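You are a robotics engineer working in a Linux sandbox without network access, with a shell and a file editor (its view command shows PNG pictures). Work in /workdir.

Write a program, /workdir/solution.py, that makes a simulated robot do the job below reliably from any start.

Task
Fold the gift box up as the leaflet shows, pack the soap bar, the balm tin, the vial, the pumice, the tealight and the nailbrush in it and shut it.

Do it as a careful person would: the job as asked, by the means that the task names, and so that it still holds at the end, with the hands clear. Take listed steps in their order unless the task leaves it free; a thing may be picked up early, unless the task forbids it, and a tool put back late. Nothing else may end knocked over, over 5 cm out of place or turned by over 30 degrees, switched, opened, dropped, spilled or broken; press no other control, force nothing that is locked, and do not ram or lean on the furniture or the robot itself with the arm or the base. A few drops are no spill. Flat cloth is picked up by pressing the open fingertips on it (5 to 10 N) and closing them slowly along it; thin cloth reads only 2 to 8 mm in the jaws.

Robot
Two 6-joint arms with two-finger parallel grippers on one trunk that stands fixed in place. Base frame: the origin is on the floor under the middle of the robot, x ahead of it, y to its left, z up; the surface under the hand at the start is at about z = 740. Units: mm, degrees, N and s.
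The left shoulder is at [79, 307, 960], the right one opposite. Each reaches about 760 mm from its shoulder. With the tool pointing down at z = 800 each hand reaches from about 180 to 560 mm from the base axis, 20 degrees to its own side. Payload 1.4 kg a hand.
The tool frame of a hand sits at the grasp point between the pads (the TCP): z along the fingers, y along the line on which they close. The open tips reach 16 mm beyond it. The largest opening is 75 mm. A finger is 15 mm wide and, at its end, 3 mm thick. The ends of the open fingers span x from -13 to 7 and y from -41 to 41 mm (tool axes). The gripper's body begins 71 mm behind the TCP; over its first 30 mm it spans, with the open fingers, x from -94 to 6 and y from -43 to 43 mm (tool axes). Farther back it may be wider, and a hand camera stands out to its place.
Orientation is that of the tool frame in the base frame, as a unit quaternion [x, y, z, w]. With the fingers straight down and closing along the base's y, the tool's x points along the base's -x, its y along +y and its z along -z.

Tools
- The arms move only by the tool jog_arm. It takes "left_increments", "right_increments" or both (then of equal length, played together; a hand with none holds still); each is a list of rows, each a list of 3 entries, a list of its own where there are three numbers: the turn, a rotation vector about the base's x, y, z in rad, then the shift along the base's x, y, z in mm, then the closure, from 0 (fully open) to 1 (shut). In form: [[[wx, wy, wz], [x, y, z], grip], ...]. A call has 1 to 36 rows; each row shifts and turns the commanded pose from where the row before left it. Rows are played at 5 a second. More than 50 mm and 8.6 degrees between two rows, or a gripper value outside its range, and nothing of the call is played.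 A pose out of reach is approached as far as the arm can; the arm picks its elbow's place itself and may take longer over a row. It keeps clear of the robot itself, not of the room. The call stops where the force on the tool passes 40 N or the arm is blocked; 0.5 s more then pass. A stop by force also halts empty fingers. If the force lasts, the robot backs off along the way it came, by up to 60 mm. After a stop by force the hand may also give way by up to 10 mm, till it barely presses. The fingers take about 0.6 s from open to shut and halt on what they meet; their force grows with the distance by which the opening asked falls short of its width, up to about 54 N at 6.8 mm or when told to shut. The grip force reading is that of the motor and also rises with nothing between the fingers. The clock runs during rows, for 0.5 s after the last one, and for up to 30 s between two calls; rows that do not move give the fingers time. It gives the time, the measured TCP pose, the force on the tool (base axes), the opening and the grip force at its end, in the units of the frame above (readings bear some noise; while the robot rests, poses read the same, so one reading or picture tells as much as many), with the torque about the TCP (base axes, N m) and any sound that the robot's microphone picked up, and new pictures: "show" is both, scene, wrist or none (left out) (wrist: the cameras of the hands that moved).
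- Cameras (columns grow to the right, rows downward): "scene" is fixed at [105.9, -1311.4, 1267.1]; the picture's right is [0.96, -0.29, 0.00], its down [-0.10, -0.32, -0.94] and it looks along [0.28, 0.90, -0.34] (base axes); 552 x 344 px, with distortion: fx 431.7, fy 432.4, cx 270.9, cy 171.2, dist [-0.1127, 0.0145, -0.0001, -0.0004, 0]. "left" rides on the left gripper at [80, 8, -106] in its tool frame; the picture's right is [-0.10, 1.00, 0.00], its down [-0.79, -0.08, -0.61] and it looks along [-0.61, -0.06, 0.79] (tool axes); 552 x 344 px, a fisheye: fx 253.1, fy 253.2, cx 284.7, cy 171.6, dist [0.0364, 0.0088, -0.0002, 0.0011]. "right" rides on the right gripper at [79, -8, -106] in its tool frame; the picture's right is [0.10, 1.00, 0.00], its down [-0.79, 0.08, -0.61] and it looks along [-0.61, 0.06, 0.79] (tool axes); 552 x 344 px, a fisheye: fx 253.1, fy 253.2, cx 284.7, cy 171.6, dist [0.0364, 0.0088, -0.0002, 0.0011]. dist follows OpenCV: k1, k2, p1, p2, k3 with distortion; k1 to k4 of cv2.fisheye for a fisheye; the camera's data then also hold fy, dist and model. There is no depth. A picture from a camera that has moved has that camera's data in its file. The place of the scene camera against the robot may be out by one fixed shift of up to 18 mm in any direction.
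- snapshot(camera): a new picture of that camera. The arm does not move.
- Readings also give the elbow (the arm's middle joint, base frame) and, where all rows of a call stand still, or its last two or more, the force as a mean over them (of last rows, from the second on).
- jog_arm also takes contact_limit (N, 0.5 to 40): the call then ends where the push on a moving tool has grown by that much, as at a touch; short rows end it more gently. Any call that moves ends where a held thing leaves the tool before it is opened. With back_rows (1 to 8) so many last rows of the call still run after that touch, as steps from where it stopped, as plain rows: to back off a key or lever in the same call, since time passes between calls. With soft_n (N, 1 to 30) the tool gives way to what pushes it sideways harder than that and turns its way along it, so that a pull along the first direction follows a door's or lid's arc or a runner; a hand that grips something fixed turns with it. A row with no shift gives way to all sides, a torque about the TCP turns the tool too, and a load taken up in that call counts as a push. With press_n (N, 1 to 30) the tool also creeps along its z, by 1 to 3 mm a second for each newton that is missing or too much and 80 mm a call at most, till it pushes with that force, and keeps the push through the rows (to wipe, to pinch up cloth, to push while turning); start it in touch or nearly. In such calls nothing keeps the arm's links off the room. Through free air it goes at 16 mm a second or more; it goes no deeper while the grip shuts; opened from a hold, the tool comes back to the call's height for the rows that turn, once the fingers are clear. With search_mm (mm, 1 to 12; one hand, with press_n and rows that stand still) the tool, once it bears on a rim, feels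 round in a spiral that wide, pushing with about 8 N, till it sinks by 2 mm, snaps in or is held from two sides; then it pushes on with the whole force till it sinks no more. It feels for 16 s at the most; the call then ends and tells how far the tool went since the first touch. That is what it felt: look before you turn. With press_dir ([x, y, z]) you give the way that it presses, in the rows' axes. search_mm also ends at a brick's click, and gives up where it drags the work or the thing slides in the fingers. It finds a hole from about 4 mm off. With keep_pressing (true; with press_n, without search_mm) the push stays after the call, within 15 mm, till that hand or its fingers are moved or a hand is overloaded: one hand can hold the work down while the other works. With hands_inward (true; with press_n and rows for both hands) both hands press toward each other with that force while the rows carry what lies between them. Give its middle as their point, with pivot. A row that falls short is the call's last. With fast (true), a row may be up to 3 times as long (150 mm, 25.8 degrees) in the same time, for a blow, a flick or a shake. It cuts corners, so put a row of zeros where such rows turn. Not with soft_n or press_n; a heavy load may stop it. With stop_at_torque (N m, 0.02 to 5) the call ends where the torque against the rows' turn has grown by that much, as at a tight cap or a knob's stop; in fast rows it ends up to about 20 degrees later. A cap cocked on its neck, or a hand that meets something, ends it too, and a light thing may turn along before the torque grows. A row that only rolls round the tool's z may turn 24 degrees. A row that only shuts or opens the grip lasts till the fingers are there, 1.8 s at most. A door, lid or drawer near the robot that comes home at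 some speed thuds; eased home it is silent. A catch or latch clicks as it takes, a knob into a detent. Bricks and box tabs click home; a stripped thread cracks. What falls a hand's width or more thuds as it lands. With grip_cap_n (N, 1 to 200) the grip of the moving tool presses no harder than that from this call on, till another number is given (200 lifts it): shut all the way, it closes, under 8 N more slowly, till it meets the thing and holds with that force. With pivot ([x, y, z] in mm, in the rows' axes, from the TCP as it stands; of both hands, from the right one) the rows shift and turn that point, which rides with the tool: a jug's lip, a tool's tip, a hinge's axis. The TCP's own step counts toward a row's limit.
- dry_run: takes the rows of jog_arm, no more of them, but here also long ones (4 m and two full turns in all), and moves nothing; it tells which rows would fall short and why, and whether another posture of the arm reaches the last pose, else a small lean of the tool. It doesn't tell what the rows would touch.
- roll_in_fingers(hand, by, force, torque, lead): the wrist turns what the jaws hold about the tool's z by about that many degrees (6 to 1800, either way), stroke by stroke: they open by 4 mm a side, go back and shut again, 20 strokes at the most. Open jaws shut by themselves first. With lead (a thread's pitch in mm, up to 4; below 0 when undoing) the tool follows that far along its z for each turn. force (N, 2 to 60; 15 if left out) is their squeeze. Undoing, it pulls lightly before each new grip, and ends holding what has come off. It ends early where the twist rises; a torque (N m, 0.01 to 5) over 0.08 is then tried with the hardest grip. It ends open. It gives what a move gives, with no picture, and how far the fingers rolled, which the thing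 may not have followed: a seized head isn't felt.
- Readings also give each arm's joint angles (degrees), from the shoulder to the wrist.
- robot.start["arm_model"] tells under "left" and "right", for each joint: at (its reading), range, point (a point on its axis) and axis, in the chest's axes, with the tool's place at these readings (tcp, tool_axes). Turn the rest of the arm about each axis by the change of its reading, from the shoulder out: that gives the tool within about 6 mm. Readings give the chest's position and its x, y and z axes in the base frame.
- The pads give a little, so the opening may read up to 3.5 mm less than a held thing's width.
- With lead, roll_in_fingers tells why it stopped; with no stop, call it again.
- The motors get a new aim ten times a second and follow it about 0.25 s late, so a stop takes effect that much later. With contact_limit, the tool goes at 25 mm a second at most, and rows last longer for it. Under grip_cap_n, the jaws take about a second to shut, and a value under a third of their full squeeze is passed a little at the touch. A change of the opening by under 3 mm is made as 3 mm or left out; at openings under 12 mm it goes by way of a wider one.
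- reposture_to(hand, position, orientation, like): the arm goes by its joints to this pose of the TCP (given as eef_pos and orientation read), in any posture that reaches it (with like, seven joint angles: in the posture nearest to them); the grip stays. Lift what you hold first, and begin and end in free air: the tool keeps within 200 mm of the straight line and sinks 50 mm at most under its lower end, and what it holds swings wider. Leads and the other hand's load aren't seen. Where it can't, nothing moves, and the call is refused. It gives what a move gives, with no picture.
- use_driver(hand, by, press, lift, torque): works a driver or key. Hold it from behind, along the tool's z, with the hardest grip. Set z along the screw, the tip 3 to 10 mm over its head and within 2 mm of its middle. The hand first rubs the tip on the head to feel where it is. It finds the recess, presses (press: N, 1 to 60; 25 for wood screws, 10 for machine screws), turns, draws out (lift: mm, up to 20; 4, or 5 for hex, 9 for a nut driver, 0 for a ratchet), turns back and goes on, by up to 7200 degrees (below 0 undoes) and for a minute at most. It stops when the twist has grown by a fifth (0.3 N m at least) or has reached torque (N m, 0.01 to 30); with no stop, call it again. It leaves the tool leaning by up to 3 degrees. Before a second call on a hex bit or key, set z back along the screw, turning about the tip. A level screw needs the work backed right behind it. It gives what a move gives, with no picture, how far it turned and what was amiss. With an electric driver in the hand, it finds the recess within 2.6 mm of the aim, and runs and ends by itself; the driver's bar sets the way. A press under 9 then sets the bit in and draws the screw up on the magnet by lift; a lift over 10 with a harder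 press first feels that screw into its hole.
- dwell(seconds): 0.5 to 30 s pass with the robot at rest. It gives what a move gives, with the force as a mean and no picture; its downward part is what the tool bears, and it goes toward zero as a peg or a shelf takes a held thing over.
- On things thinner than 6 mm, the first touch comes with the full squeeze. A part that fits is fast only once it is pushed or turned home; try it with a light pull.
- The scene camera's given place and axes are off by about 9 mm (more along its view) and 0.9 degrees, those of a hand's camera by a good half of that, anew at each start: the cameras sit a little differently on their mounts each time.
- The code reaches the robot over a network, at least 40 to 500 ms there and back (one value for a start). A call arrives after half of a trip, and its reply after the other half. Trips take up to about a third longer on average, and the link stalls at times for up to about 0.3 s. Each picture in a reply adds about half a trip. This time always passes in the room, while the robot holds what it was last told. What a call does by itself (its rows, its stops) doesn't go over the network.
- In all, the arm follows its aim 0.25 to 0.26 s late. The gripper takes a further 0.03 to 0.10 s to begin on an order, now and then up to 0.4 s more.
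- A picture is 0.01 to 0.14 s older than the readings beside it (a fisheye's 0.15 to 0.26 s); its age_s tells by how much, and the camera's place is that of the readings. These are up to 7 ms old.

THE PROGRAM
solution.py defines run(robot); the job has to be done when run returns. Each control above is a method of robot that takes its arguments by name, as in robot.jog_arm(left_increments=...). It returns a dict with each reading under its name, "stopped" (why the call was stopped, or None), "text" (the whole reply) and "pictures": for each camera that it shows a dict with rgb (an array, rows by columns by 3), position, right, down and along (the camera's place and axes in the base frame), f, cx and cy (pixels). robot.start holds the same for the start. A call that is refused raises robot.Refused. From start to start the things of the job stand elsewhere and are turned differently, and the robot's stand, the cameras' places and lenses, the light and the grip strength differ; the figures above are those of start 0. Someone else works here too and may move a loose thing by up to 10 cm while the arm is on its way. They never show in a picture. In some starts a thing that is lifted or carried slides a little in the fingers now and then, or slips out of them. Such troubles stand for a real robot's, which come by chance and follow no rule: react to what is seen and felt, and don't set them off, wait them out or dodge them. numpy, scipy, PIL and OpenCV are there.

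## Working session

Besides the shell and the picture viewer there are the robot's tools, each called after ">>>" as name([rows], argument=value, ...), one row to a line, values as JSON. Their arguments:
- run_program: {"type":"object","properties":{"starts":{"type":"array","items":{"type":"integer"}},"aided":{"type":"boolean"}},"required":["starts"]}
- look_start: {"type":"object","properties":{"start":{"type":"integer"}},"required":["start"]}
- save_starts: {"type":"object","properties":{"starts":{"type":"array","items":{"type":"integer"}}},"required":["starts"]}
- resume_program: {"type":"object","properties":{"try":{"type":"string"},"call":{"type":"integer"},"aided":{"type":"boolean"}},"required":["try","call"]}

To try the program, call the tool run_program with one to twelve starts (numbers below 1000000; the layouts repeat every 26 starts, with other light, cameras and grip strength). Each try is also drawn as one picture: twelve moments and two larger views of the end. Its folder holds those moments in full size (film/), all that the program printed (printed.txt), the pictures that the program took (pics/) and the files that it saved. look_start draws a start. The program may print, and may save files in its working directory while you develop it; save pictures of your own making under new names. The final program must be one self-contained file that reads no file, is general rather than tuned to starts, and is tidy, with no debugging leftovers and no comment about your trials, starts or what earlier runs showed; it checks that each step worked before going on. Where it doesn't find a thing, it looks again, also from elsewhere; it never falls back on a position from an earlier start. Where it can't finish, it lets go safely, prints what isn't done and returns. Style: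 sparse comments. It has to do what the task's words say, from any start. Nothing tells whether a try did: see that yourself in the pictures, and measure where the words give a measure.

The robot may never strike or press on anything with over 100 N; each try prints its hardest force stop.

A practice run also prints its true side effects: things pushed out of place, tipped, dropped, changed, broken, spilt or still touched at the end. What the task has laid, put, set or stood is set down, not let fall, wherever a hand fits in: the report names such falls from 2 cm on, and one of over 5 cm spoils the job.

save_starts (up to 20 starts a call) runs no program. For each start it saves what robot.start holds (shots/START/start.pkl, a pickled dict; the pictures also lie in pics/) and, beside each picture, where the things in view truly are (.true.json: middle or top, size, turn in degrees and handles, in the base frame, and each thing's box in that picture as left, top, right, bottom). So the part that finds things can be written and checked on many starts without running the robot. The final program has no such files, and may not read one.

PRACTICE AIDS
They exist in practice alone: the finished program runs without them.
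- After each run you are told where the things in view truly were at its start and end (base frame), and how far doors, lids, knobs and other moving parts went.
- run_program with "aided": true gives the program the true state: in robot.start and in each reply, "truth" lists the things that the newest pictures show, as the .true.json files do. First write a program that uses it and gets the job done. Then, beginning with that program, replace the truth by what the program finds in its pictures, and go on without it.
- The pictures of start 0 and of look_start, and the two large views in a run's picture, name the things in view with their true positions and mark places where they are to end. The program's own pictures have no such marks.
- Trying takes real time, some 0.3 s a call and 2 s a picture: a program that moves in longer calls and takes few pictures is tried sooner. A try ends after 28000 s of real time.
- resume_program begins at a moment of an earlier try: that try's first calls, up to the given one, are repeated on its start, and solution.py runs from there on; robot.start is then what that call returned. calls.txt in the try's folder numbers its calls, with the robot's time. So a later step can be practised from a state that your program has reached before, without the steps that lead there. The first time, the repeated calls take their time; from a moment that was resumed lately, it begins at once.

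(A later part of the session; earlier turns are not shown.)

```bash
cd /workdir && ls -la . src dev && wc -l src/*.py dev/devtools.py dev/ghost.py && cat dev/build.py
```

```text
.:
total 144
drwxr-xr-x   9 agent agent   4096 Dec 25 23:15 .
drwxr-xr-x  22 root  root    4096 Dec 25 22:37 ..
drwxr-xr-x   5 agent agent   4096 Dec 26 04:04 dev
drwxr-xr-x   2 agent agent   4096 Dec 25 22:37 pics
drwxr-xr-x  51 agent agent   4096 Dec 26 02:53 runs
drwxr-xr-x 168 agent agent   4096 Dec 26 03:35 shots
-rw-r--r--   1 agent agent 110127 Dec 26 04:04 solution.py
drwxr-xr-x   2 agent agent   4096 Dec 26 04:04 src
drwxr-xr-x   3 agent agent   4096 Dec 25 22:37 start0
drwxr-xr-x   3 agent agent   4096 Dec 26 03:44 tmp

dev:
total 440
drwxr-xr-x 5 agent agent   4096 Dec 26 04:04 .
drwxr-xr-x 9 agent agent   4096 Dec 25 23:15 ..
drwxr-xr-x 2 agent agent   4096 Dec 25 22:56 __pycache__
-rw-r--r-- 1 agent agent    339 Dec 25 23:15 build.py
-rw-r--r-- 1 agent agent  15382 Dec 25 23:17 cal1.pkl
-rw-r--r-- 1 agent agent   2177 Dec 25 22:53 cam.py
-rw-r--r-- 1 agent agent   7095 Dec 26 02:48 devtools.py
-rw-r--r-- 1 agent agent     21 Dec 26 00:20 e0.py
-rw-r--r-- 1 agent agent   1773 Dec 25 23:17 e1.py
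-rw-r--r-- 1 agent agent   1285 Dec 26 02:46 e10.py
-rw-r--r-- 1 agent agent   2435 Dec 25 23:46 e2.py
-rw-r--r-- 1 agent agent   1653 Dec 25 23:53 e3.py
-rw-r--r-- 1 agent agent    951 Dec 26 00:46 e4.py
-rw-r--r-- 1 agent agent   1209 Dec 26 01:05 e5.py
-rw-r--r-- 1 agent agent    839 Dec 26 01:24 e6.py
-rw-r--r-- 1 agent agent    435 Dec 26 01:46 e7.py
-rw-r--r-- 1 agent agent    262 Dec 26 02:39 e8.py
-rw-r--r-- 1 agent agent   1211 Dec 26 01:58 e9.py
-rw-r--r-- 1 agent agent   3300 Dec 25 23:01 flatfit.py
-rw-r--r-- 1 agent agent    289 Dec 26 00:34 g1.py
-rw-r--r-- 1 agent agent    468 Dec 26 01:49 g2.py
-rw-r--r-- 1 agent agent    902 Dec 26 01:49 g3.py
-rw-r--r-- 1 agent agent    427 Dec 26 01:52 g4.py
-rw-r--r-- 1 agent agent    735 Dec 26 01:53 g5.py
-rw-r--r-- 1 agent agent   2199 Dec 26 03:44 g6.py
-rw-r--r-- 1 agent agent    935 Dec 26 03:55 g7.py
-rw-r--r-- 1 agent agent    979 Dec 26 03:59 g8.py
-rw-r--r-- 1 agent agent    246 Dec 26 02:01 gh.py
-rw-r--r-- 1 agent agent   1994 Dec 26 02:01 ghost.py
-rw-r--r-- 1 agent agent   1763 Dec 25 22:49 kin.py
-rw-r--r-- 1 agent agent   2027 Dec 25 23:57 lay.py
-rw-r--r-- 1 agent agent  13656 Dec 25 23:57 layouts.pkl
-rw-r--r-- 1 agent agent 101743 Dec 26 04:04 lib.py
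-rw-r--r-- 1 agent agent    678 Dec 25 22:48 mont.py
-rw-r--r-- 1 agent agent  52092 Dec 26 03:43 names.pkl
-rw-r--r-- 1 agent agent   2411 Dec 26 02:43 old_pinch.txt
-rw-r--r-- 1 agent agent   1129 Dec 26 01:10 p1.py
-rw-r--r-- 1 agent agent   2306 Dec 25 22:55 rig.py
drwxr-xr-x 2 agent agent   4096 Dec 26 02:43 src_v1
drwxr-xr-x 2 agent agent   4096 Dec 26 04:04 src_v2
-rw-r--r-- 1 agent agent   1010 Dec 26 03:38 sv.py
-rw-r--r-- 1 agent agent   1021 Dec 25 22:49 t1.py
-rw-r--r-- 1 agent agent    966 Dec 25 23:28 t10.py
-rw-r--r-- 1 agent agent    900 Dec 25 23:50 t11.py
-rw-r--r-- 1 agent agent   1649 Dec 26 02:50 t12.py
-rw-r--r-- 1 agent agent    429 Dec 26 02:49 t13.py
-rw-r--r-- 1 agent agent    606 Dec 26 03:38 t14.py
-rw-r--r-- 1 agent agent    446 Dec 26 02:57 t15.py
-rw-r--r-- 1 agent agent    761 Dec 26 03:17 t16.py
-rw-r--r-- 1 agent agent   1284 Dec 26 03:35 t17.py
-rw-r--r-- 1 agent agent    615 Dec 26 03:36 t18.py
-rw-r--r-- 1 agent agent   1092 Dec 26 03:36 t19.py
-rw-r--r-- 1 agent agent    844 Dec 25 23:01 t2.py
-rw-r--r-- 1 agent agent   1239 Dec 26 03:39 t20.py
-rw-r--r-- 1 agent agent    847 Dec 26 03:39 t21.py
-rw-r--r-- 1 agent agent    746 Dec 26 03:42 t22.py
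-rw-r--r-- 1 agent agent    888 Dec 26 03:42 t23.py
-rw-r--r-- 1 agent agent    529 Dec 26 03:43 t24.py
-rw-r--r-- 1 agent agent    916 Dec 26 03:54 t25.py
-rw-r--r-- 1 agent agent   2780 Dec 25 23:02 t3.py
-rw-r--r-- 1 agent agent   2285 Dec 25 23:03 t4.py
-rw-r--r-- 1 agent agent   1249 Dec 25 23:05 t5.py
-rw-r--r-- 1 agent agent   1148 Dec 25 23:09 t6.py
-rw-r--r-- 1 agent agent   3121 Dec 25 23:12 t7.py
-rw-r--r-- 1 agent agent   2631 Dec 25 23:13 t8.py
-rw-r--r-- 1 agent agent    947 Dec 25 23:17 t9.py
-rw-r--r-- 1 agent agent    512 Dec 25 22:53 truth.py

src:
total 132
drwxr-xr-x 2 agent agent  4096 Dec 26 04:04 .
drwxr-xr-x 9 agent agent  4096 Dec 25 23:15 ..
-rw-r--r-- 1 agent agent  2590 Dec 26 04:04 a_geom.py
-rw-r--r-- 1 agent agent  5609 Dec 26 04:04 b_arm.py
-rw-r--r-- 1 agent agent  3161 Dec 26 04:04 c_box.py
-rw-r--r-- 1 agent agent 10783 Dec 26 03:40 d_see.py
-rw-r--r-- 1 agent agent  8264 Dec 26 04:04 e_cell.py
-rw-r--r-- 1 agent agent 17125 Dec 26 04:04 f_moves.py
-rw-r--r-- 1 agent agent  7098 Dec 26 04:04 g_look.py
-rw-r--r-- 1 agent agent  9312 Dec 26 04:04 g_survey.py
-rw-r--r-- 1 agent agent 26005 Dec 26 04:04 h_fold.py
-rw-r--r-- 1 agent agent  6847 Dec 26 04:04 i_pack.py
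-rw-r--r-- 1 agent agent  4949 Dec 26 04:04 j_job.py
   108 src/a_geom.py
   107 src/b_arm.py
    78 src/c_box.py
   248 src/d_see.py
   172 src/e_cell.py
   367 src/f_moves.py
   142 src/g_look.py
   170 src/g_survey.py
   472 src/h_fold.py
   131 src/i_pack.py
   103 src/j_job.py
   126 dev/devtools.py
    39 dev/ghost.py
  2263 total
import sys,glob
parts=sorted(glob.glob('/workdir/src/[a-y]_*.py'))
s=''.join(open(p).read() for p in parts)
open('/workdir/dev/lib.py','w').write(s)
if len(sys.argv)>1: s+='\n\n'+open('/workdir/dev/devtools.py').read()+'\n\n'+open(sys.argv[1]).read()
else: s+=open('/workdir/src/z_run.py').read()
open('/workdir/solution.py','w').write(s)
```

```bash
cd /workdir && cat src/a_geom.py src/b_arm.py src/c_box.py
```

```text
from collections import namedtuple
from copy import copy
from functools import lru_cache, partial
from itertools import chain, islice

import cv2
import numpy as np
from scipy import ndimage
from scipy.spatial.distance import cdist
from scipy.spatial.transform import Rotation

# ---------------------------------------------------------------- geometry

TABLE = 740.0
DOWN = np.diag([-1.0, 1.0, -1.0])
HANDS = ("left", "right")


class Trouble(Exception):
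    """A step that could not be done."""


def vec(*a):
    return np.array(a, float)


def unit(v):
    return v / (np.linalg.norm(v, axis=-1, keepdims=True) + 1e-12)


def skew(a):
    return np.array([[0, -a[2], a[1]], [a[2], 0, -a[0]], [-a[1], a[0], 0]])


def turn(axis, deg):
    k, t = skew(axis), np.radians(deg)
    return np.eye(3) + np.sin(t) * k + (1 - np.cos(t)) * k @ k


def spin(v):
    """Rotation matrix of a rotation vector in degrees."""
    n = np.linalg.norm(v)
    return turn(v / n, n) if n > 1e-9 else np.eye(3)


def spin_of(R):
    return np.degrees(Rotation.from_matrix(R).as_rotvec())


def rx(deg):
    return turn((1, 0, 0), deg)


def ry(deg):
    return turn((0, 1, 0), deg)


def rz(deg):
    return turn((0, 0, 1), deg)


def sin(deg):
    return np.sin(np.radians(deg))


def cos(deg):
    return np.cos(np.radians(deg))


def heading(v):
    return np.degrees(np.arctan2(v[1], v[0]))


def wrap(deg, period=360):
    return (deg + period / 2) % period - period / 2


def slopes(f, x, step=1e-3):
    y = f(x)
    return np.array([(f(x + step * e) - y) / step for e in np.eye(len(x))]).T


def sample(img, uv):
    return ndimage.map_coordinates(img, [uv[..., 1], uv[..., 0]], order=1, mode="nearest")


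class Picture:
    """A hand camera's picture with its fisheye lens; points are given in the camera's axes."""

    def __init__(self, data, rgb, white):
        self.rgb, self.white = rgb, white
        self.k = np.asarray(data["dist"], float)
        self.f = vec(data["f"], data["fy"])
        self.c = vec(data["cx"], data["cy"])
        self.size = vec(*self.rgb.shape[1::-1])

    def stretch(self, t):
        k = self.k
        return 1 + t ** 2 * (k[0] + t ** 2 * (k[1] + t ** 2 * (k[2] + t ** 2 * k[3])))

    def pixels(self, X):
        r = np.hypot(X[..., 0], X[..., 1]) + 1e-9
        t = np.arctan2(r, X[..., 2])
        return X[..., :2] * (t * self.stretch(t) / r)[..., None] * self.f + self.c

    def holds(self, uv, rim=4):
        inside = np.all((uv > rim) & (uv < self.size - 1 - rim), axis=-1)
        return inside & (np.linalg.norm(uv - self.c, axis=-1) < 285 - rim)


# ---------------------------------------------------------------- arms

WORK = vec(380, 0, TABLE)
# What differs between an arm's readings and its true pose: joint zeros, sag of the wrist,
# turn and shift of its foot, turn and shift of its camera.
ARM_SPREAD = np.r_[0.5, 1.2, 1.2, 3.5, 1.5, 3.0, 0.1, 0.2, [0.9] * 3, [9.0] * 3, [0.4] * 3, [6.0] * 3]
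BACKLASH = vec(0.1, 0, 0, 0, 0.07, 0.04)
FRICTION = vec(0.15, 0.3, 0.25, 0.25, 0.28, 0.2)
STIFFNESS = vec(80, 80, 80, 10, 10, 10)


class Arm:
    def __init__(self, name, start):
        model, chest = start["arm_model"][name], np.array(start["chest position"])
        self.name, self.side = name, 1 if name == "left" else -1
        self.used = [i for i, a in enumerate(model["axis"]) if np.linalg.norm(a) > 0.5]
        self.zero = np.array(model["at"])[self.used]
        self.low, self.high = np.array(model["range"])[self.used].T
        self.points = np.array(model["point"])[self.used] + chest
        self.axes = unit(np.array(model["axis"])[self.used])
        self.p0 = np.array(start[name + "_eef_pos"], float)
        self.R0 = Rotation.from_matrix(np.array(model["tool_axes"]).T).as_matrix()
        self.cross = [(skew(a), skew(a) @ skew(a)) for a in self.axes]
        along = unit(vec(-0.6093, -0.0596 * self.side, 0.7907))
        right = unit(np.cross(np.cross(along, vec(-0.0975 * self.side, 0.9952, 0)), along))
        self.mount = vec(79.7, 7.8 * self.side, -106.5), np.array([right, np.cross(along, right), along]).T
        self.errors = np.zeros(len(ARM_SPREAD))
        self.q, self.trend = self.zero.copy(), np.zeros(6)
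        self.goal, self.trim, self.bias = self.q.copy(), np.zeros(6), np.zeros(6)
        self.sent = self.chain(self.q)[:2]
        self.grip, self.width, self.exit, self.hold, self.load = 0.0, 75.0, [], None, np.zeros((0, 4))

    def chain(self, q):
        """Tool pose, joint points and joint axes as the readings have them."""
        R, t, points, axes = np.eye(3), np.zeros(3), np.zeros((6, 3)), np.zeros((6, 3))
        angles = np.radians(q - self.zero)
        for j, (k, kk) in enumerate(self.cross):
            points[j], axes[j] = R @ self.points[j] + t, R @ self.axes[j]
            R = R @ (np.eye(3) + np.sin(angles[j]) * k + (1 - np.cos(angles[j])) * kk)
            t = points[j] - R @ self.points[j]
        return R @ self.p0 + t, R @ self.R0, points, axes

    def true_chain(self, q, errors=None):
        e = self.errors if errors is None else errors
        p, R, points, axes = self.chain(q)
        lever = p + R @ (-40, 0, -100) - points[3:5]
        load = 0.011 * (lever[:, 0] * axes[3:5, 1] - lever[:, 1] * axes[3:5, 0])
        q = q + e[:6]
        q[3:5] += (0.2 + e[6:8]) * load
        p, R, points, axes = self.chain(q)
        Q = spin(e[8:11])
        shift = WORK - Q @ WORK + e[11:14]
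        return Q @ p + shift, Q @ R, points @ Q.T + shift, axes @ Q.T

    def pose(self, errors=None, q=None):
        return self.true_chain(self.q - BACKLASH * self.trend if q is None else q, errors)[:2]

    def camera_on_tool(self, e):
        return self.mount[0] + e[3:], spin(e[:3]) @ self.mount[1]

    def camera(self, errors=None, q=None):
        e = self.errors if errors is None else errors
        (p, R), (mp, mR) = self.pose(e, q), self.camera_on_tool(e[14:])
        return p + R @ mp, R @ mR

    def room(self, q):
        return min((q - self.low).min(), (self.high - q).min(), q[2] - 24, 65 - abs(q[4] - 90))

    def solve(self, p, R, q=None, chain=None):
        """Joint angles for a true pose and their least distance from a limit (below 0: no reach)."""
        if q is None:
            out = heading(p - self.points[0])
            roll = wrap(heading(-R[:, 0]) - out)
            q = vec(out * self.axes[0][2], 30, 95, 35, 90, 0)
            q[5] = np.clip(roll * np.sign(self.chain(q)[3][5, 2]), -110, 110)
        for _ in range(30):
            pp, RR, points, axes = (chain or self.true_chain)(q)
            miss = np.r_[p - pp, 3.5 * spin_of(R @ RR.T)]
            if miss @ miss < 0.01:
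                return q, self.room(q)
            J = np.vstack([np.radians(np.cross(axes, pp - points)).T, 3.5 * axes.T])
            step = J.T @ np.linalg.solve(J @ J.T + 0.01 * np.eye(6), miss)
            q = q + step * min(1, 25 / np.abs(step).max())
        return q, -100.0

    def strain(self, q, point, push):
        """How far the joints' aims must lead for a point of the tool to push with that force."""
        p, R, points, axes = self.true_chain(q)
        return np.degrees(np.cross(axes, p + R @ point - points) @ push / 1000 / STIFFNESS)

    def pushing(self, point):
        """The force that the joints' lag tells at a point of the tool."""
        p, R, points, axes = self.true_chain(self.q)
        torque = np.radians(self.goal + self.bias + self.trim - FRICTION * self.trend - self.q) * STIFFNESS
        weight = 1 / (FRICTION * STIFFNESS)
        return np.linalg.lstsq(weight[:, None] * np.cross(axes, p + R @ point - points) / 1000, weight * torque, rcond=None)[0]

    def read(self, reply):
        q = np.array(reply[self.name + "_joint angles"], float)[self.used]
        p, _, points, axes = self.chain(q)
        J = np.radians(np.cross(axes, p - points)).T
        q = q + J.T @ np.linalg.solve(J @ J.T + 25 * np.eye(3), np.array(reply[self.name + "_eef_pos"]) - p)
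        self.trend = np.clip(self.trend + (q - self.q) / 0.15, -1, 1)
        self.q, self.width = q, reply[self.name + "_grip_width"]
        self.force = np.array(reply.get(self.name + "_mean force", reply[self.name + "_contact_force"]), float)


# ---------------------------------------------------------------- the box
# Box frame: origin on the table under the middle of the floor, u toward the lid, v to the left.

CARD = 3.0


def mirrored(half):
    return half + [(u, -v) for u, v in half[::-1]]


def make_panels():
    """name: (parent, point on the crease, axis that folds it up, outline when flat)."""
    panels = {
        "floor": (None, (0, 0), (1, 0), mirrored([(-76.6, 106.4), (76.6, 106.4)])),
        "front": ("floor", (-76.6, 0), (0, 1), mirrored([(-125.7, 108.3), (-76.6, 108.3)])),
        "top": ("front", (-125.7, 0), (0, 1), mirrored([(-132.4, 104), (-125.7, 104)])),
        "inner": ("top", (-132.4, 0), (0, 1), mirrored(
            [(-180.5, 41), (-183.4, 43), (-183.4, 74), (-180.5, 76), (-180.5, 101.2), (-132.4, 104)])),
        "back": ("floor", (76.6, 0), (0, -1), mirrored([(76.6, 106.4), (126, 106.4)])),
        "lid": ("back", (126, 0), (0, -1), mirrored([(126, 101.7), (269.5, 101.7)])),
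        "flap": ("lid", (269.5, 0), (0, -1), mirrored([(269.5, 97.2), (310.7, 85)])),
    }
    for s, tag in ((1, "L"), (-1, "R")):
        for name, parent, point, axis, outline in (
            ("side", "floor", (0, 106.4), (s, 0), [(-73.2, 106.4), (-73.2, 155.8), (73.2, 155.8), (73.2, 106.4)]),
            ("fear", "side" + tag, (-73.2, 0), (0, 1),
             [(-133.6, 109.7), (-133.6, 144), (-113.7, 153.9), (-73.2, 153.9), (-73.2, 109.7)]),
            ("bear", "side" + tag, (73.2, 0), (0, -1),
             [(73.2, 109.7), (73.2, 153.8), (111, 153.8), (131, 143.7), (131, 109.7)]),
            ("wing", "lid", (0, 101.7), (s, 0),
             [(133.5, 101.7), (134.3, 107.4), (140.4, 118.7), (152.1, 128.6), (165.7, 136.7), (179, 142.9),
              (247.8, 142.9), (263.6, 101.7)]),
        ):
            panels[name + tag] = (parent, (point[0], s * point[1]), axis, [(u, s * v) for u, v in outline][::s])
    return {n: (p, vec(*pt, CARD / 2), vec(*ax, 0), np.array(o, float)) for n, (p, pt, ax, o) in panels.items()}


PANELS = make_panels()
CREASES = list(PANELS)[1:]
FLAT = dict.fromkeys(CREASES, 0.0)


def fold_frames(angles):
    """For each panel the (R, t) that takes its flat place to its folded one."""
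    return frames_at(*(angles[name] for name in CREASES))


@lru_cache(maxsize=256)
def frames_at(*angles):
    frames = {"floor": (np.eye(3), np.zeros(3))}
    for name, angle in zip(CREASES, angles):
        parent, point, axis, _ = PANELS[name]
        (R, t), Q = frames[parent], turn(axis, angle)
        frames[name] = R @ Q, t + R @ (point - Q @ point)
    return frames


def on_panel(angles, name, u, v, w=CARD / 2):
    R, t = fold_frames(angles)[name]
    return R @ vec(u, v, w) + t


def hull_lines(outline):
    hull = cv2.convexHull(outline.astype(np.float32))[:, 0].astype(float)
    along = unit(np.roll(hull, -1, 0) - hull)
    out = np.c_[along[:, 1], -along[:, 0]]
    return out, (hull * out).sum(1)


HULLS = {name: hull_lines(panel[3]) for name, panel in PANELS.items()}


def outside(name, uv):
    """How far flat points lie outside a panel's hull."""
    out, reach = HULLS[name]
    return (uv @ out.T - reach).max(-1)
```

```bash
cd /workdir && cat src/d_see.py src/e_cell.py
```

```text
# ---------------------------------------------------------------- seeing the box


def make_rim():
    """Points along the card's cut edges: panel, flat place, outward direction."""
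    rim = []
    for name, (_, _, _, outline) in PANELS.items():
        centre = outline.mean(0)
        for a, b in zip(outline, np.roll(outline, -1, 0)):
            length = np.linalg.norm(b - a)
            if length < 8:
                continue
            out = vec(a[1] - b[1], b[0] - a[0]) / length
            out *= np.sign(out @ (a - centre))
            for t in np.linspace(3 / length, 1 - 3 / length, max(2, int(length / 5))):
                p = a + t * (b - a)
                joined = any(outside(n, p + 0.5 * out) < 0 for n in PANELS if n != name)
                rim.append((list(PANELS).index(name), *p, *out, joined))
    return np.array(rim)


RIM = make_rim()


def hits(frames, eye, rays):
    """Distance along each ray to each panel (inf where it passes)."""
    far = np.full((len(PANELS), len(rays)), np.inf)
    for k, name in enumerate(PANELS):
        R, t = frames[name]
        o, d = (eye - t) @ R, rays @ R
        s = (CARD / 2 - o[2]) / np.where(np.abs(d[:, 2]) < 1e-6, 1e-6, d[:, 2])
        ok = (s > 0) & (outside(name, o[:2] + s[:, None] * d[:, :2]) < 0.5)
        far[k, ok] = s[ok]
    return far


def tints(rgb):
    level = rgb.mean(-1) + 20
    r, g, b = np.moveaxis(rgb, -1, 0)
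    return (r - g) / level, (b - g) / level


def is_card(rgb):
    red, blue = tints(rgb)
    lit = rgb.max(-1) > np.where(red > 0.12, 55, 105)
    return (red > 0.012) & (red < 0.5) & (blue > -0.3 * red - 0.035) & (blue < red + 0.03) & lit


def is_table(rgb):
    red, blue = tints(rgb)
    return (blue - red > 0.13) & (red < -0.04) & (rgb.max(-1) > 60)


def is_ground(rgb):
    """Anything that is neither card nor the dark robot."""
    return is_table(rgb) | ((rgb.max(-1) > 150) & ~is_card(rgb))


def white_balance(data):
    """Gains that make the gripper's body, at the foot of a hand picture, grey."""
    body = np.asarray(data["rgb"])[305:335, 200:370].reshape(-1, 3).mean(0)
    return body.mean() / body


def develop(data, balance):
    """A picture in true hues, with the table at one brightness and clipped colours made good."""
    raw = np.asarray(data["rgb"]).astype(np.float32)
    full_r, full_g, full_b = np.moveaxis(cv2.blur(raw, (3, 3)) > 250, -1, 0)
    r, g, b = np.moveaxis(raw * balance, -1, 0)
    g = np.where(full_g & full_b & ~full_r, np.maximum(g, 1.2 * r), g)
    b = np.where(full_b, np.maximum(b, np.where(full_r, 1.0, 1.1) * g), b)
    table = is_table(np.stack([r, g, b], -1))
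    level = np.median(g[table]) if table.sum() > 2000 else 170
    r = np.where(full_r, np.maximum(r, (1.05 if level > 195 else 1.0) * g), r)
    return Picture(data, (np.stack([r, g, b], -1) * 170 / level).astype(np.float32), 255 * balance * 170 / level)


def make_borders():
    borders = {}
    for name, (_, _, _, outline) in PANELS.items():
        legs = zip(outline, np.roll(outline, -1, 0))
        flat = np.concatenate([np.linspace(a, b, 1 + int(np.linalg.norm(b - a) / 35), endpoint=False) for a, b in legs])
        borders[name] = np.c_[flat, np.full(len(flat), CARD / 2)]
    return borders


BORDERS = make_borders()


def card_votes(pic):
    """A quarter-size picture: 1 on card, -1 where there is none."""
    smooth = cv2.GaussianBlur(pic.rgb, (0, 0), 1.0)
    return cv2.resize(is_card(smooth) - is_ground(smooth).astype(np.float32), None, fx=0.25, fy=0.25, interpolation=cv2.INTER_AREA)


def silhouette(pic, eye, axes, angles):
    frames, mask = fold_frames(angles), np.zeros((int(pic.size[1]) // 4, int(pic.size[0]) // 4), np.uint8)
    P = [flat @ frames[name][0].T + frames[name][1] for name, flat in BORDERS.items()]
    uv = np.rint(((pic.pixels((np.concatenate(P) - eye) @ axes) + 0.5) / 4 - 0.5) * 16).astype(np.int32)
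    for part in np.split(uv, np.cumsum([len(p) for p in P])[:-1]):
        cv2.fillPoly(mask, [part], 1, shift=4)
    return mask


def climb(score, x, spread, strides=(1, 0.5, 0.25, 0.12)):
    """Pattern search for the best score, in strides that are parts of each value's spread."""
    best = score(x)
    for stride in strides:
        for _ in range(8):
            before = best
            for step in np.diag(spread * stride):
                for y in (x + step, x - step):
                    if (value := score(y)) > best:
                        best, x = value, y
            if best == before:
                break
    return best, x


def best_step(profile, allowed, s):
    """Where along each profile the allowed fall is steepest, and how steep."""
    fall = profile[:, 4:-8] - profile[:, 8:-4]
    j = np.where(allowed, fall, 0).argmax(1)
    i, k = np.arange(len(j)), np.clip(j, 1, fall.shape[1] - 2)
    a, b, c = fall[i, k - 1], fall[i, k], fall[i, k + 1]
    part = np.clip(0.5 * (a - c) / np.minimum(a - 2 * b + c, -1e-6), -1, 1)
    return s[6:-6][k] + 0.5 * part, np.where(allowed[i, j] & (j == k), b, 0)


def rim_points(frames, chosen, face=0.0):
    R = np.array([frames[n][0] for n in PANELS])[chosen[:, 0].astype(int)]
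    t = np.array([frames[n][1] for n in PANELS])[chosen[:, 0].astype(int)]
    flat = np.c_[chosen[:, 1:3], CARD / 2 + face + np.zeros(len(chosen))]
    return np.einsum("nij,nj->ni", R, flat) + t, R


def find_rim(pic, eye, axes, angles, reach):
    """Match the box's outline against the table; eye and axes are the camera's, in the box frame."""
    frames = fold_frames(angles)
    P, R = rim_points(frames, RIM)
    out = np.einsum("nij,nj->ni", R[:, :, :2], RIM[:, 3:5])
    along = np.cross(R[:, :, 2], out)
    away = unit(np.cross(along, P - eye))
    away *= np.sign((away * out).sum(1) + 1e-9)[:, None]
    face = CARD / 2 * np.sign((away * R[:, :, 2]).sum(1))
    P = P + face[:, None] * R[:, :, 2]
    dist = np.linalg.norm(P - eye, axis=1)
    uv = pic.pixels((P - eye) @ axes)
    clear = np.isinf(hits(frames, eye, unit(P + away * (1 + 0.008 * dist[:, None]) - eye)).min(0))
    keep = clear & pic.holds(uv) & (((P - eye) @ axes)[:, 2] > 10)
    P, uv, along, away = P[keep], uv[keep], along[keep], away[keep]
    t = unit(pic.pixels((P + along - eye) @ axes) - uv)
    n = np.c_[-t[:, 1], t[:, 0]]
    n *= np.sign(((pic.pixels((P + away - eye) @ axes) - uv) * n).sum(1))[:, None]
    s = np.arange(-reach - 3, reach + 3.01, 0.5)
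    line = uv[:, None] + s[:, None] * n[:, None]
    rgb = np.stack([sum(sample(pic.rgb[..., c], line + k * t[:, None]) for k in (-1, 1)) / 2 for c in range(3)], -1)
    table, card = is_table(rgb[:, 12:]), is_card(rgb[:, :-12])
    shift, steep = best_step(rgb[..., 0] - 0.7 * rgb[..., 2], card & table, s)
    other = best_step(rgb @ (1, -1.5, 0.5), card & is_ground(rgb[:, 12:]) & ~table, s)
    shift, steep = np.where(steep > 8, shift, other[0]), np.maximum(steep, other[1])
    found = uv + shift[:, None] * n
    good = (steep > 8) & pic.holds(found)
    backed = (is_card(rgb) | is_ground(rgb))[:, [0, -1]].all(1)
    return RIM[keep][good], face[keep][good], found[good], n[good], RIM[keep][backed, 0]


def fit_box(pic, eye, axes, cover, angles, loose):
    """Fit the camera's pose in the box frame (prior covariance cover) and the loose creases (name: spread)."""
    names = list(loose)
    prior = np.zeros((6 + len(names),) * 2)
    prior[:6, :6] = np.linalg.inv(cover)
    prior[6:, 6:] = np.diag([loose[n] ** -2.0 for n in names])
    x, info = np.zeros(len(prior)), prior

    def state(x):
        return eye + x[3:6], spin(x[:3]) @ axes, {**angles, **{n: angles[n] + d for n, d in zip(names, x[6:])}}

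    spread = np.sqrt(np.trace(cover[3:, 3:])) * pic.f[0] / np.linalg.norm(eye) + 5 * np.sqrt(np.trace(cover[:3, :3]))
    reach = float(np.clip(1.5 * spread + max([0, *loose.values()]), 6, 45))
    for reach in [round(reach * 0.6 ** k) for k in range(6) if reach * 0.6 ** k > 3.5] + [3, 3]:
        rim, face, found, n, tried = find_rim(pic, *state(x), reach)
        if len(rim) < 10:
            return None

        def miss(x):
            e, A, a = state(x)
            return ((pic.pixels((rim_points(fold_frames(a), rim, face)[0] - e) @ A) - found) * n).sum(1)

        J = slopes(miss, x)
        for _ in range(3):
            r = miss(x)
            w = 1 / (1 + (6 * r / reach) ** 2) / (reach / 3) ** 2
            info = J.T @ (w[:, None] * J) + prior
            x = x - np.linalg.solve(info, J.T @ (w * r) + prior @ x)
    close = np.abs(miss(x)) < 1.2
    after = np.linalg.inv(info)
    return dict(x=x[:6], cover=after[:6, :6], angles=state(x)[2], count=close.sum(), share=close.sum() / len(tried),
                spread=dict(zip(names, np.sqrt(np.diag(after)[6:]))), state=state(x), found=found[close],
                seen={name: int((rim[close, 0] == k).sum()) for k, name in enumerate(PANELS)})


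def make_finger_rim():
    """Outline of an open finger as its own camera sees it: place, direction, way out in the picture."""
    rim = []
    for s in (1, -1):
        for a, b, count, out in (((7, 40.6, 14), (7, 45.8, -14), 9, (s, 0)), ((7, 50.3, -24), (7, 63.1, -55), 8, (s, 0)),
                                 ((7, 38.4, 14.5), (7, 38.9, 14.5), 2, (0, -1)), ((3, 38.3, 16), (-6, 38.3, 16), 3, (-s, 0)),
                                 ((-11, 38.65, 13), (-40, 40.5, -17), 8, (-s, 0))):
            a, b = vec(*a) * (1, s, 1), vec(*b) * (1, s, 1)
            rim += [np.r_[a + t * (b - a), unit(b - a), out] for t in np.linspace(0, 1, count)]
    return np.array(rim)


FINGER_RIM = make_finger_rim()


def fit_fingers(pic, arm):
    """How the hand's camera sits, from the open fingers: (values, information) or None."""
    def pixels(x, P):
        p, R = arm.camera_on_tool(x)
        return pic.pixels((P - p) @ R)

    P, bright = FINGER_RIM[:, :3], pic.rgb.max(-1)
    x, prior = np.zeros(6), np.diag(ARM_SPREAD[14:] ** -2.0)
    for reach in (16, 10, 6, 3, 3, 2):
        uv = pixels(x, P)
        t = unit(pixels(x, P + FINGER_RIM[:, 3:6]) - uv)
        n = np.c_[-t[:, 1], t[:, 0]]
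        n *= np.sign((n * FINGER_RIM[:, 6:]).sum(1))[:, None]
        s = np.arange(-reach - 3, reach + 3.01, 0.5)
        v = sample(bright, uv[:, None] + s[:, None] * n[:, None])
        shift, steep = best_step(-v, (v[:, :-12] < 125) & (v[:, 12:] > v[:, :-12] + 35), s)
        good = steep > 15
        found = uv + shift[:, None] * n

        def miss(x):
            return ((pixels(x, P) - found) * n).sum(1)[good]

        J = slopes(miss, x)
        for _ in range(4):
            r = miss(x)
            w = 1 / (1 + (4 * r / reach) ** 2) / (reach / 3) ** 2
            info = J.T @ (w[:, None] * J)
            x = x - np.linalg.solve(info + prior, J.T @ (w * r) + prior @ x)
    return (x, info + prior) if (np.abs(miss(x)) < 1).sum() > 40 else None


# ---------------------------------------------------------------- robot and belief

TIP = vec(-0.5, 0, 16)
# A point of the tool at a place in the box frame, with the tool's axes, its closure, its push and the creases' angles then.
Aim = namedtuple("Aim", "at R point grip push shape", defaults=(TIP, None, np.zeros(3), None))
ONE_VIEW = np.diag(np.r_[[0.15] * 3, [0.7] * 3] ** 2)


class Cell:
    """The two arms, and a Gaussian belief about their errors and the box's place."""

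    def __init__(self, robot):
        self.robot, self.reply = robot, robot.start
        self.arms = {h: Arm(h, robot.start) for h in HANDS}
        self.left, self.right = self.arms["left"], self.arms["right"]
        for arm in self.arms.values():
            arm.read(robot.start)
        self.box = WORK * (1, 1, 0)
        self.angles = dict(FLAT)
        self.cover = np.diag(np.r_[ARM_SPREAD, ARM_SPREAD, 12, 12, 3] ** 2)
        self.clicks = 0

    def other(self, arm):
        return self.right if arm is self.left else self.left

    def part(self, arm):
        return np.arange(len(ARM_SPREAD)) + (0 if arm is self.left else len(ARM_SPREAD))

    def to_world(self, p, R=np.eye(3)):
        B = rz(self.box[2])
        return B @ p + vec(*self.box[:2], TABLE), B @ R

    def to_box(self, p, R=np.eye(3), box=None):
        box = self.box if box is None else box
        B = rz(-box[2])
        return B @ (p - vec(*box[:2], TABLE)), B @ R

    def correct(self, index, H, cover, x, after):
        """Take in a fit that moved H @ state (prior covariance cover) by x and left the covariance after."""
        gain = self.cover[:, index] @ H.T @ np.linalg.inv(cover)
        step = gain @ x
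        self.cover = self.cover - gain @ (cover - after) @ gain.T
        for arm in self.arms.values():
            arm.errors = arm.errors + step[self.part(arm)]
        self.box = self.box + step[-3:]

    def learn_mount(self, arm, pic):
        fit = fit_fingers(pic, arm)
        if fit:
            index = self.part(arm)[14:]
            cover = self.cover[np.ix_(index, index)]
            H, noise = np.eye(6), np.linalg.inv(fit[1]) + np.diag([0.05] * 3 + [0.3] * 3) ** 2
            K = cover @ np.linalg.inv(cover + noise)
            self.correct(index, H, cover, K @ (fit[0] - arm.errors[14:]), cover - K @ cover)
        return fit is not None

    def may_have_moved(self, mm, deg):
        self.cover[-3:, -3:] += np.diag([mm, mm, deg]) ** 2

    def forget_box(self, mm, deg):
        self.cover[-3:], self.cover[:, -3:] = 0, 0
        self.may_have_moved(mm, deg)

    def glimpse_box(self, arm, pic, loose, mm, deg):
        """Bring the box's place and loose creases (name: spread) near to what a hand picture shows."""
        votes, camera = card_votes(pic), arm.camera()
        x0, spread = np.r_[self.box, [self.angles[n] for n in loose]], np.r_[mm, mm, deg, list(loose.values())]

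        def score(x):
            mask = silhouette(pic, *self.to_box(*camera, x[:3]), {**self.angles, **dict(zip(loose, x[3:]))})
            return (votes * mask).sum() - 3 * (((x - x0) / spread) ** 2).sum()

        x = max((climb(score, x0 + np.r_[0, 0, 0, k * spread[3:]], spread) for k in ((0, -1, 1) if loose else (0,))), key=lambda r: r[0])[1]
        self.box, self.angles = x[:3], {**self.angles, **dict(zip(loose, x[3:]))}
        self.forget_box(6, 2)

    def see_box(self, arm, pic, loose=None):
        """Update the belief from a hand picture; None if the box is not as expected."""
        index = np.r_[self.part(arm), -3, -2, -1]
        x0 = np.r_[arm.errors, self.box]
        eye, axes = self.to_box(*arm.camera())

        def view(x):
            e, A = self.to_box(*arm.camera(x[:-3]), x[-3:])
            return np.r_[spin_of(A @ axes.T), e - eye]

        H = slopes(view, x0)
        cover = H @ self.cover[np.ix_(index, index)] @ H.T + ONE_VIEW
        fit = fit_box(pic, eye, axes, cover, self.angles, loose or {})
        self.last_fit = fit
        if not fit or fit["count"] < 30 or fit["share"] < 0.45 or fit["x"] @ np.linalg.solve(cover, fit["x"]) > 45:
            return None
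        self.correct(index, H, cover, fit["x"], fit["cover"])
        self.angles = fit["angles"]
        return fit

    def take(self, reply):
        self.clicks += str(reply.get("heard")).count("click")
        self.reply = reply
        for arm in self.arms.values():
            arm.read(reply)
            if reply["stopped"] or any(k.startswith(arm.name + " hand out of reach") for k in reply):
                arm.goal, arm.trim, arm.bias, arm.sent = arm.q.copy(), np.zeros(6), np.zeros(6), arm.chain(arm.q)[:2]
        return reply

    def play(self, tracks, rest=0, show=None, **options):
        """Play joint tracks {arm: [(q, grip, bias), ...]} together, one entry a row."""
        if self.robot is None:
            for arm, track in tracks.items():
                arm.goal, arm.grip, arm.bias = track[-1] if track else (arm.goal, arm.grip, arm.bias)
                arm.q = arm.goal
            return {"stopped": None}
        count = max(len(t) for t in tracks.values()) + rest
        for first in range(0, count, 36):
            call = dict(options)
            for arm, track in tracks.items():
                rows = []
                for k in range(first, min(count, first + 36)):
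                    q, arm.grip, arm.bias = track[min(k, len(track) - 1)] if track else (arm.goal, arm.grip, arm.bias)
                    arm.trim = np.clip(arm.trim + q - arm.goal, np.minimum(arm.trim, -FRICTION), np.maximum(arm.trim, FRICTION))
                    arm.goal = q
                    p, R = arm.chain(q + arm.trim + arm.bias)[:2]
                    rows.append([np.radians(spin_of(R @ arm.sent[1].T)).tolist(), (p - arm.sent[0]).tolist(), float(arm.grip)])
                    arm.sent = p, R
                call[arm.name + "_increments"] = rows
            if show and first + 36 >= count:
                call["show"] = show
            reply = self.take(self.robot.jog_arm(**call))
            if reply["stopped"]:
                break
        return reply

    def tool_pose(self, aim):
        return self.to_world(aim.at - aim.R @ aim.point, aim.R)

    def joints(self, arm, aim, near=None):
        q, room = arm.solve(*self.tool_pose(aim), near)
        if room < 1:
            raise Trouble(f"the {arm.name} hand cannot reach {aim.at.round()} of the box")
        return q

    def sweep(self, plans, step):
        """Joint tracks along straight lines through each arm's aims, in step with each other."""
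        tracks = {arm: [(arm.goal, arm.grip, arm.bias)] for arm in plans}
        for aims in zip(*plans.values()):
            legs, size = [], 0
            for arm, aim in zip(plans, aims):
                q, grip, bias = tracks[arm][-1]
                p, R = self.to_box(*arm.true_chain(q)[:2])
                wide = 0 if aim.grip is None else aim.grip - grip
                point = aim.point + (0, 37.5 * wide * np.sign(aim.point[1]), 0)
                p, w = p + R @ point, spin_of(aim.R @ R.T)
                lead = arm.strain(self.joints(arm, aim, q), aim.point, rz(self.box[2]) @ aim.push) - bias
                size = max(size, np.linalg.norm(aim.at - p) / step, np.linalg.norm(w) / min(6.0, step), np.abs(lead).max() / 1.5)
                legs.append((arm, aim, p, R, point, w, grip, wide, bias, lead))
            for arm, aim, p, R, point, w, grip, wide, bias, lead in legs:
                for t in np.linspace(0, 1, int(size) + 2)[1:]:
                    between = Aim(p + t * (aim.at - p), spin(t * w) @ R, point + t * (aim.point - point))
                    tracks[arm].append((self.joints(arm, between, tracks[arm][-1][0]), grip + t * wide, bias + t * lead))
        return {arm: track[1:] for arm, track in tracks.items()}

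    def settle(self, *arms, within=1.2):
        """Work off what the soft joints leave between goal and reading."""
        for _ in range(3):
            off = [a for a in arms if np.linalg.norm(a.chain(a.q)[0] - a.chain(a.goal)[0]) > within]
            if not off:
                break
            for arm in off:
                arm.trim = np.clip(arm.trim + 0.9 * (arm.goal - arm.q), -2, 2)
            self.play({arm: [] for arm in off}, rest=1)
```

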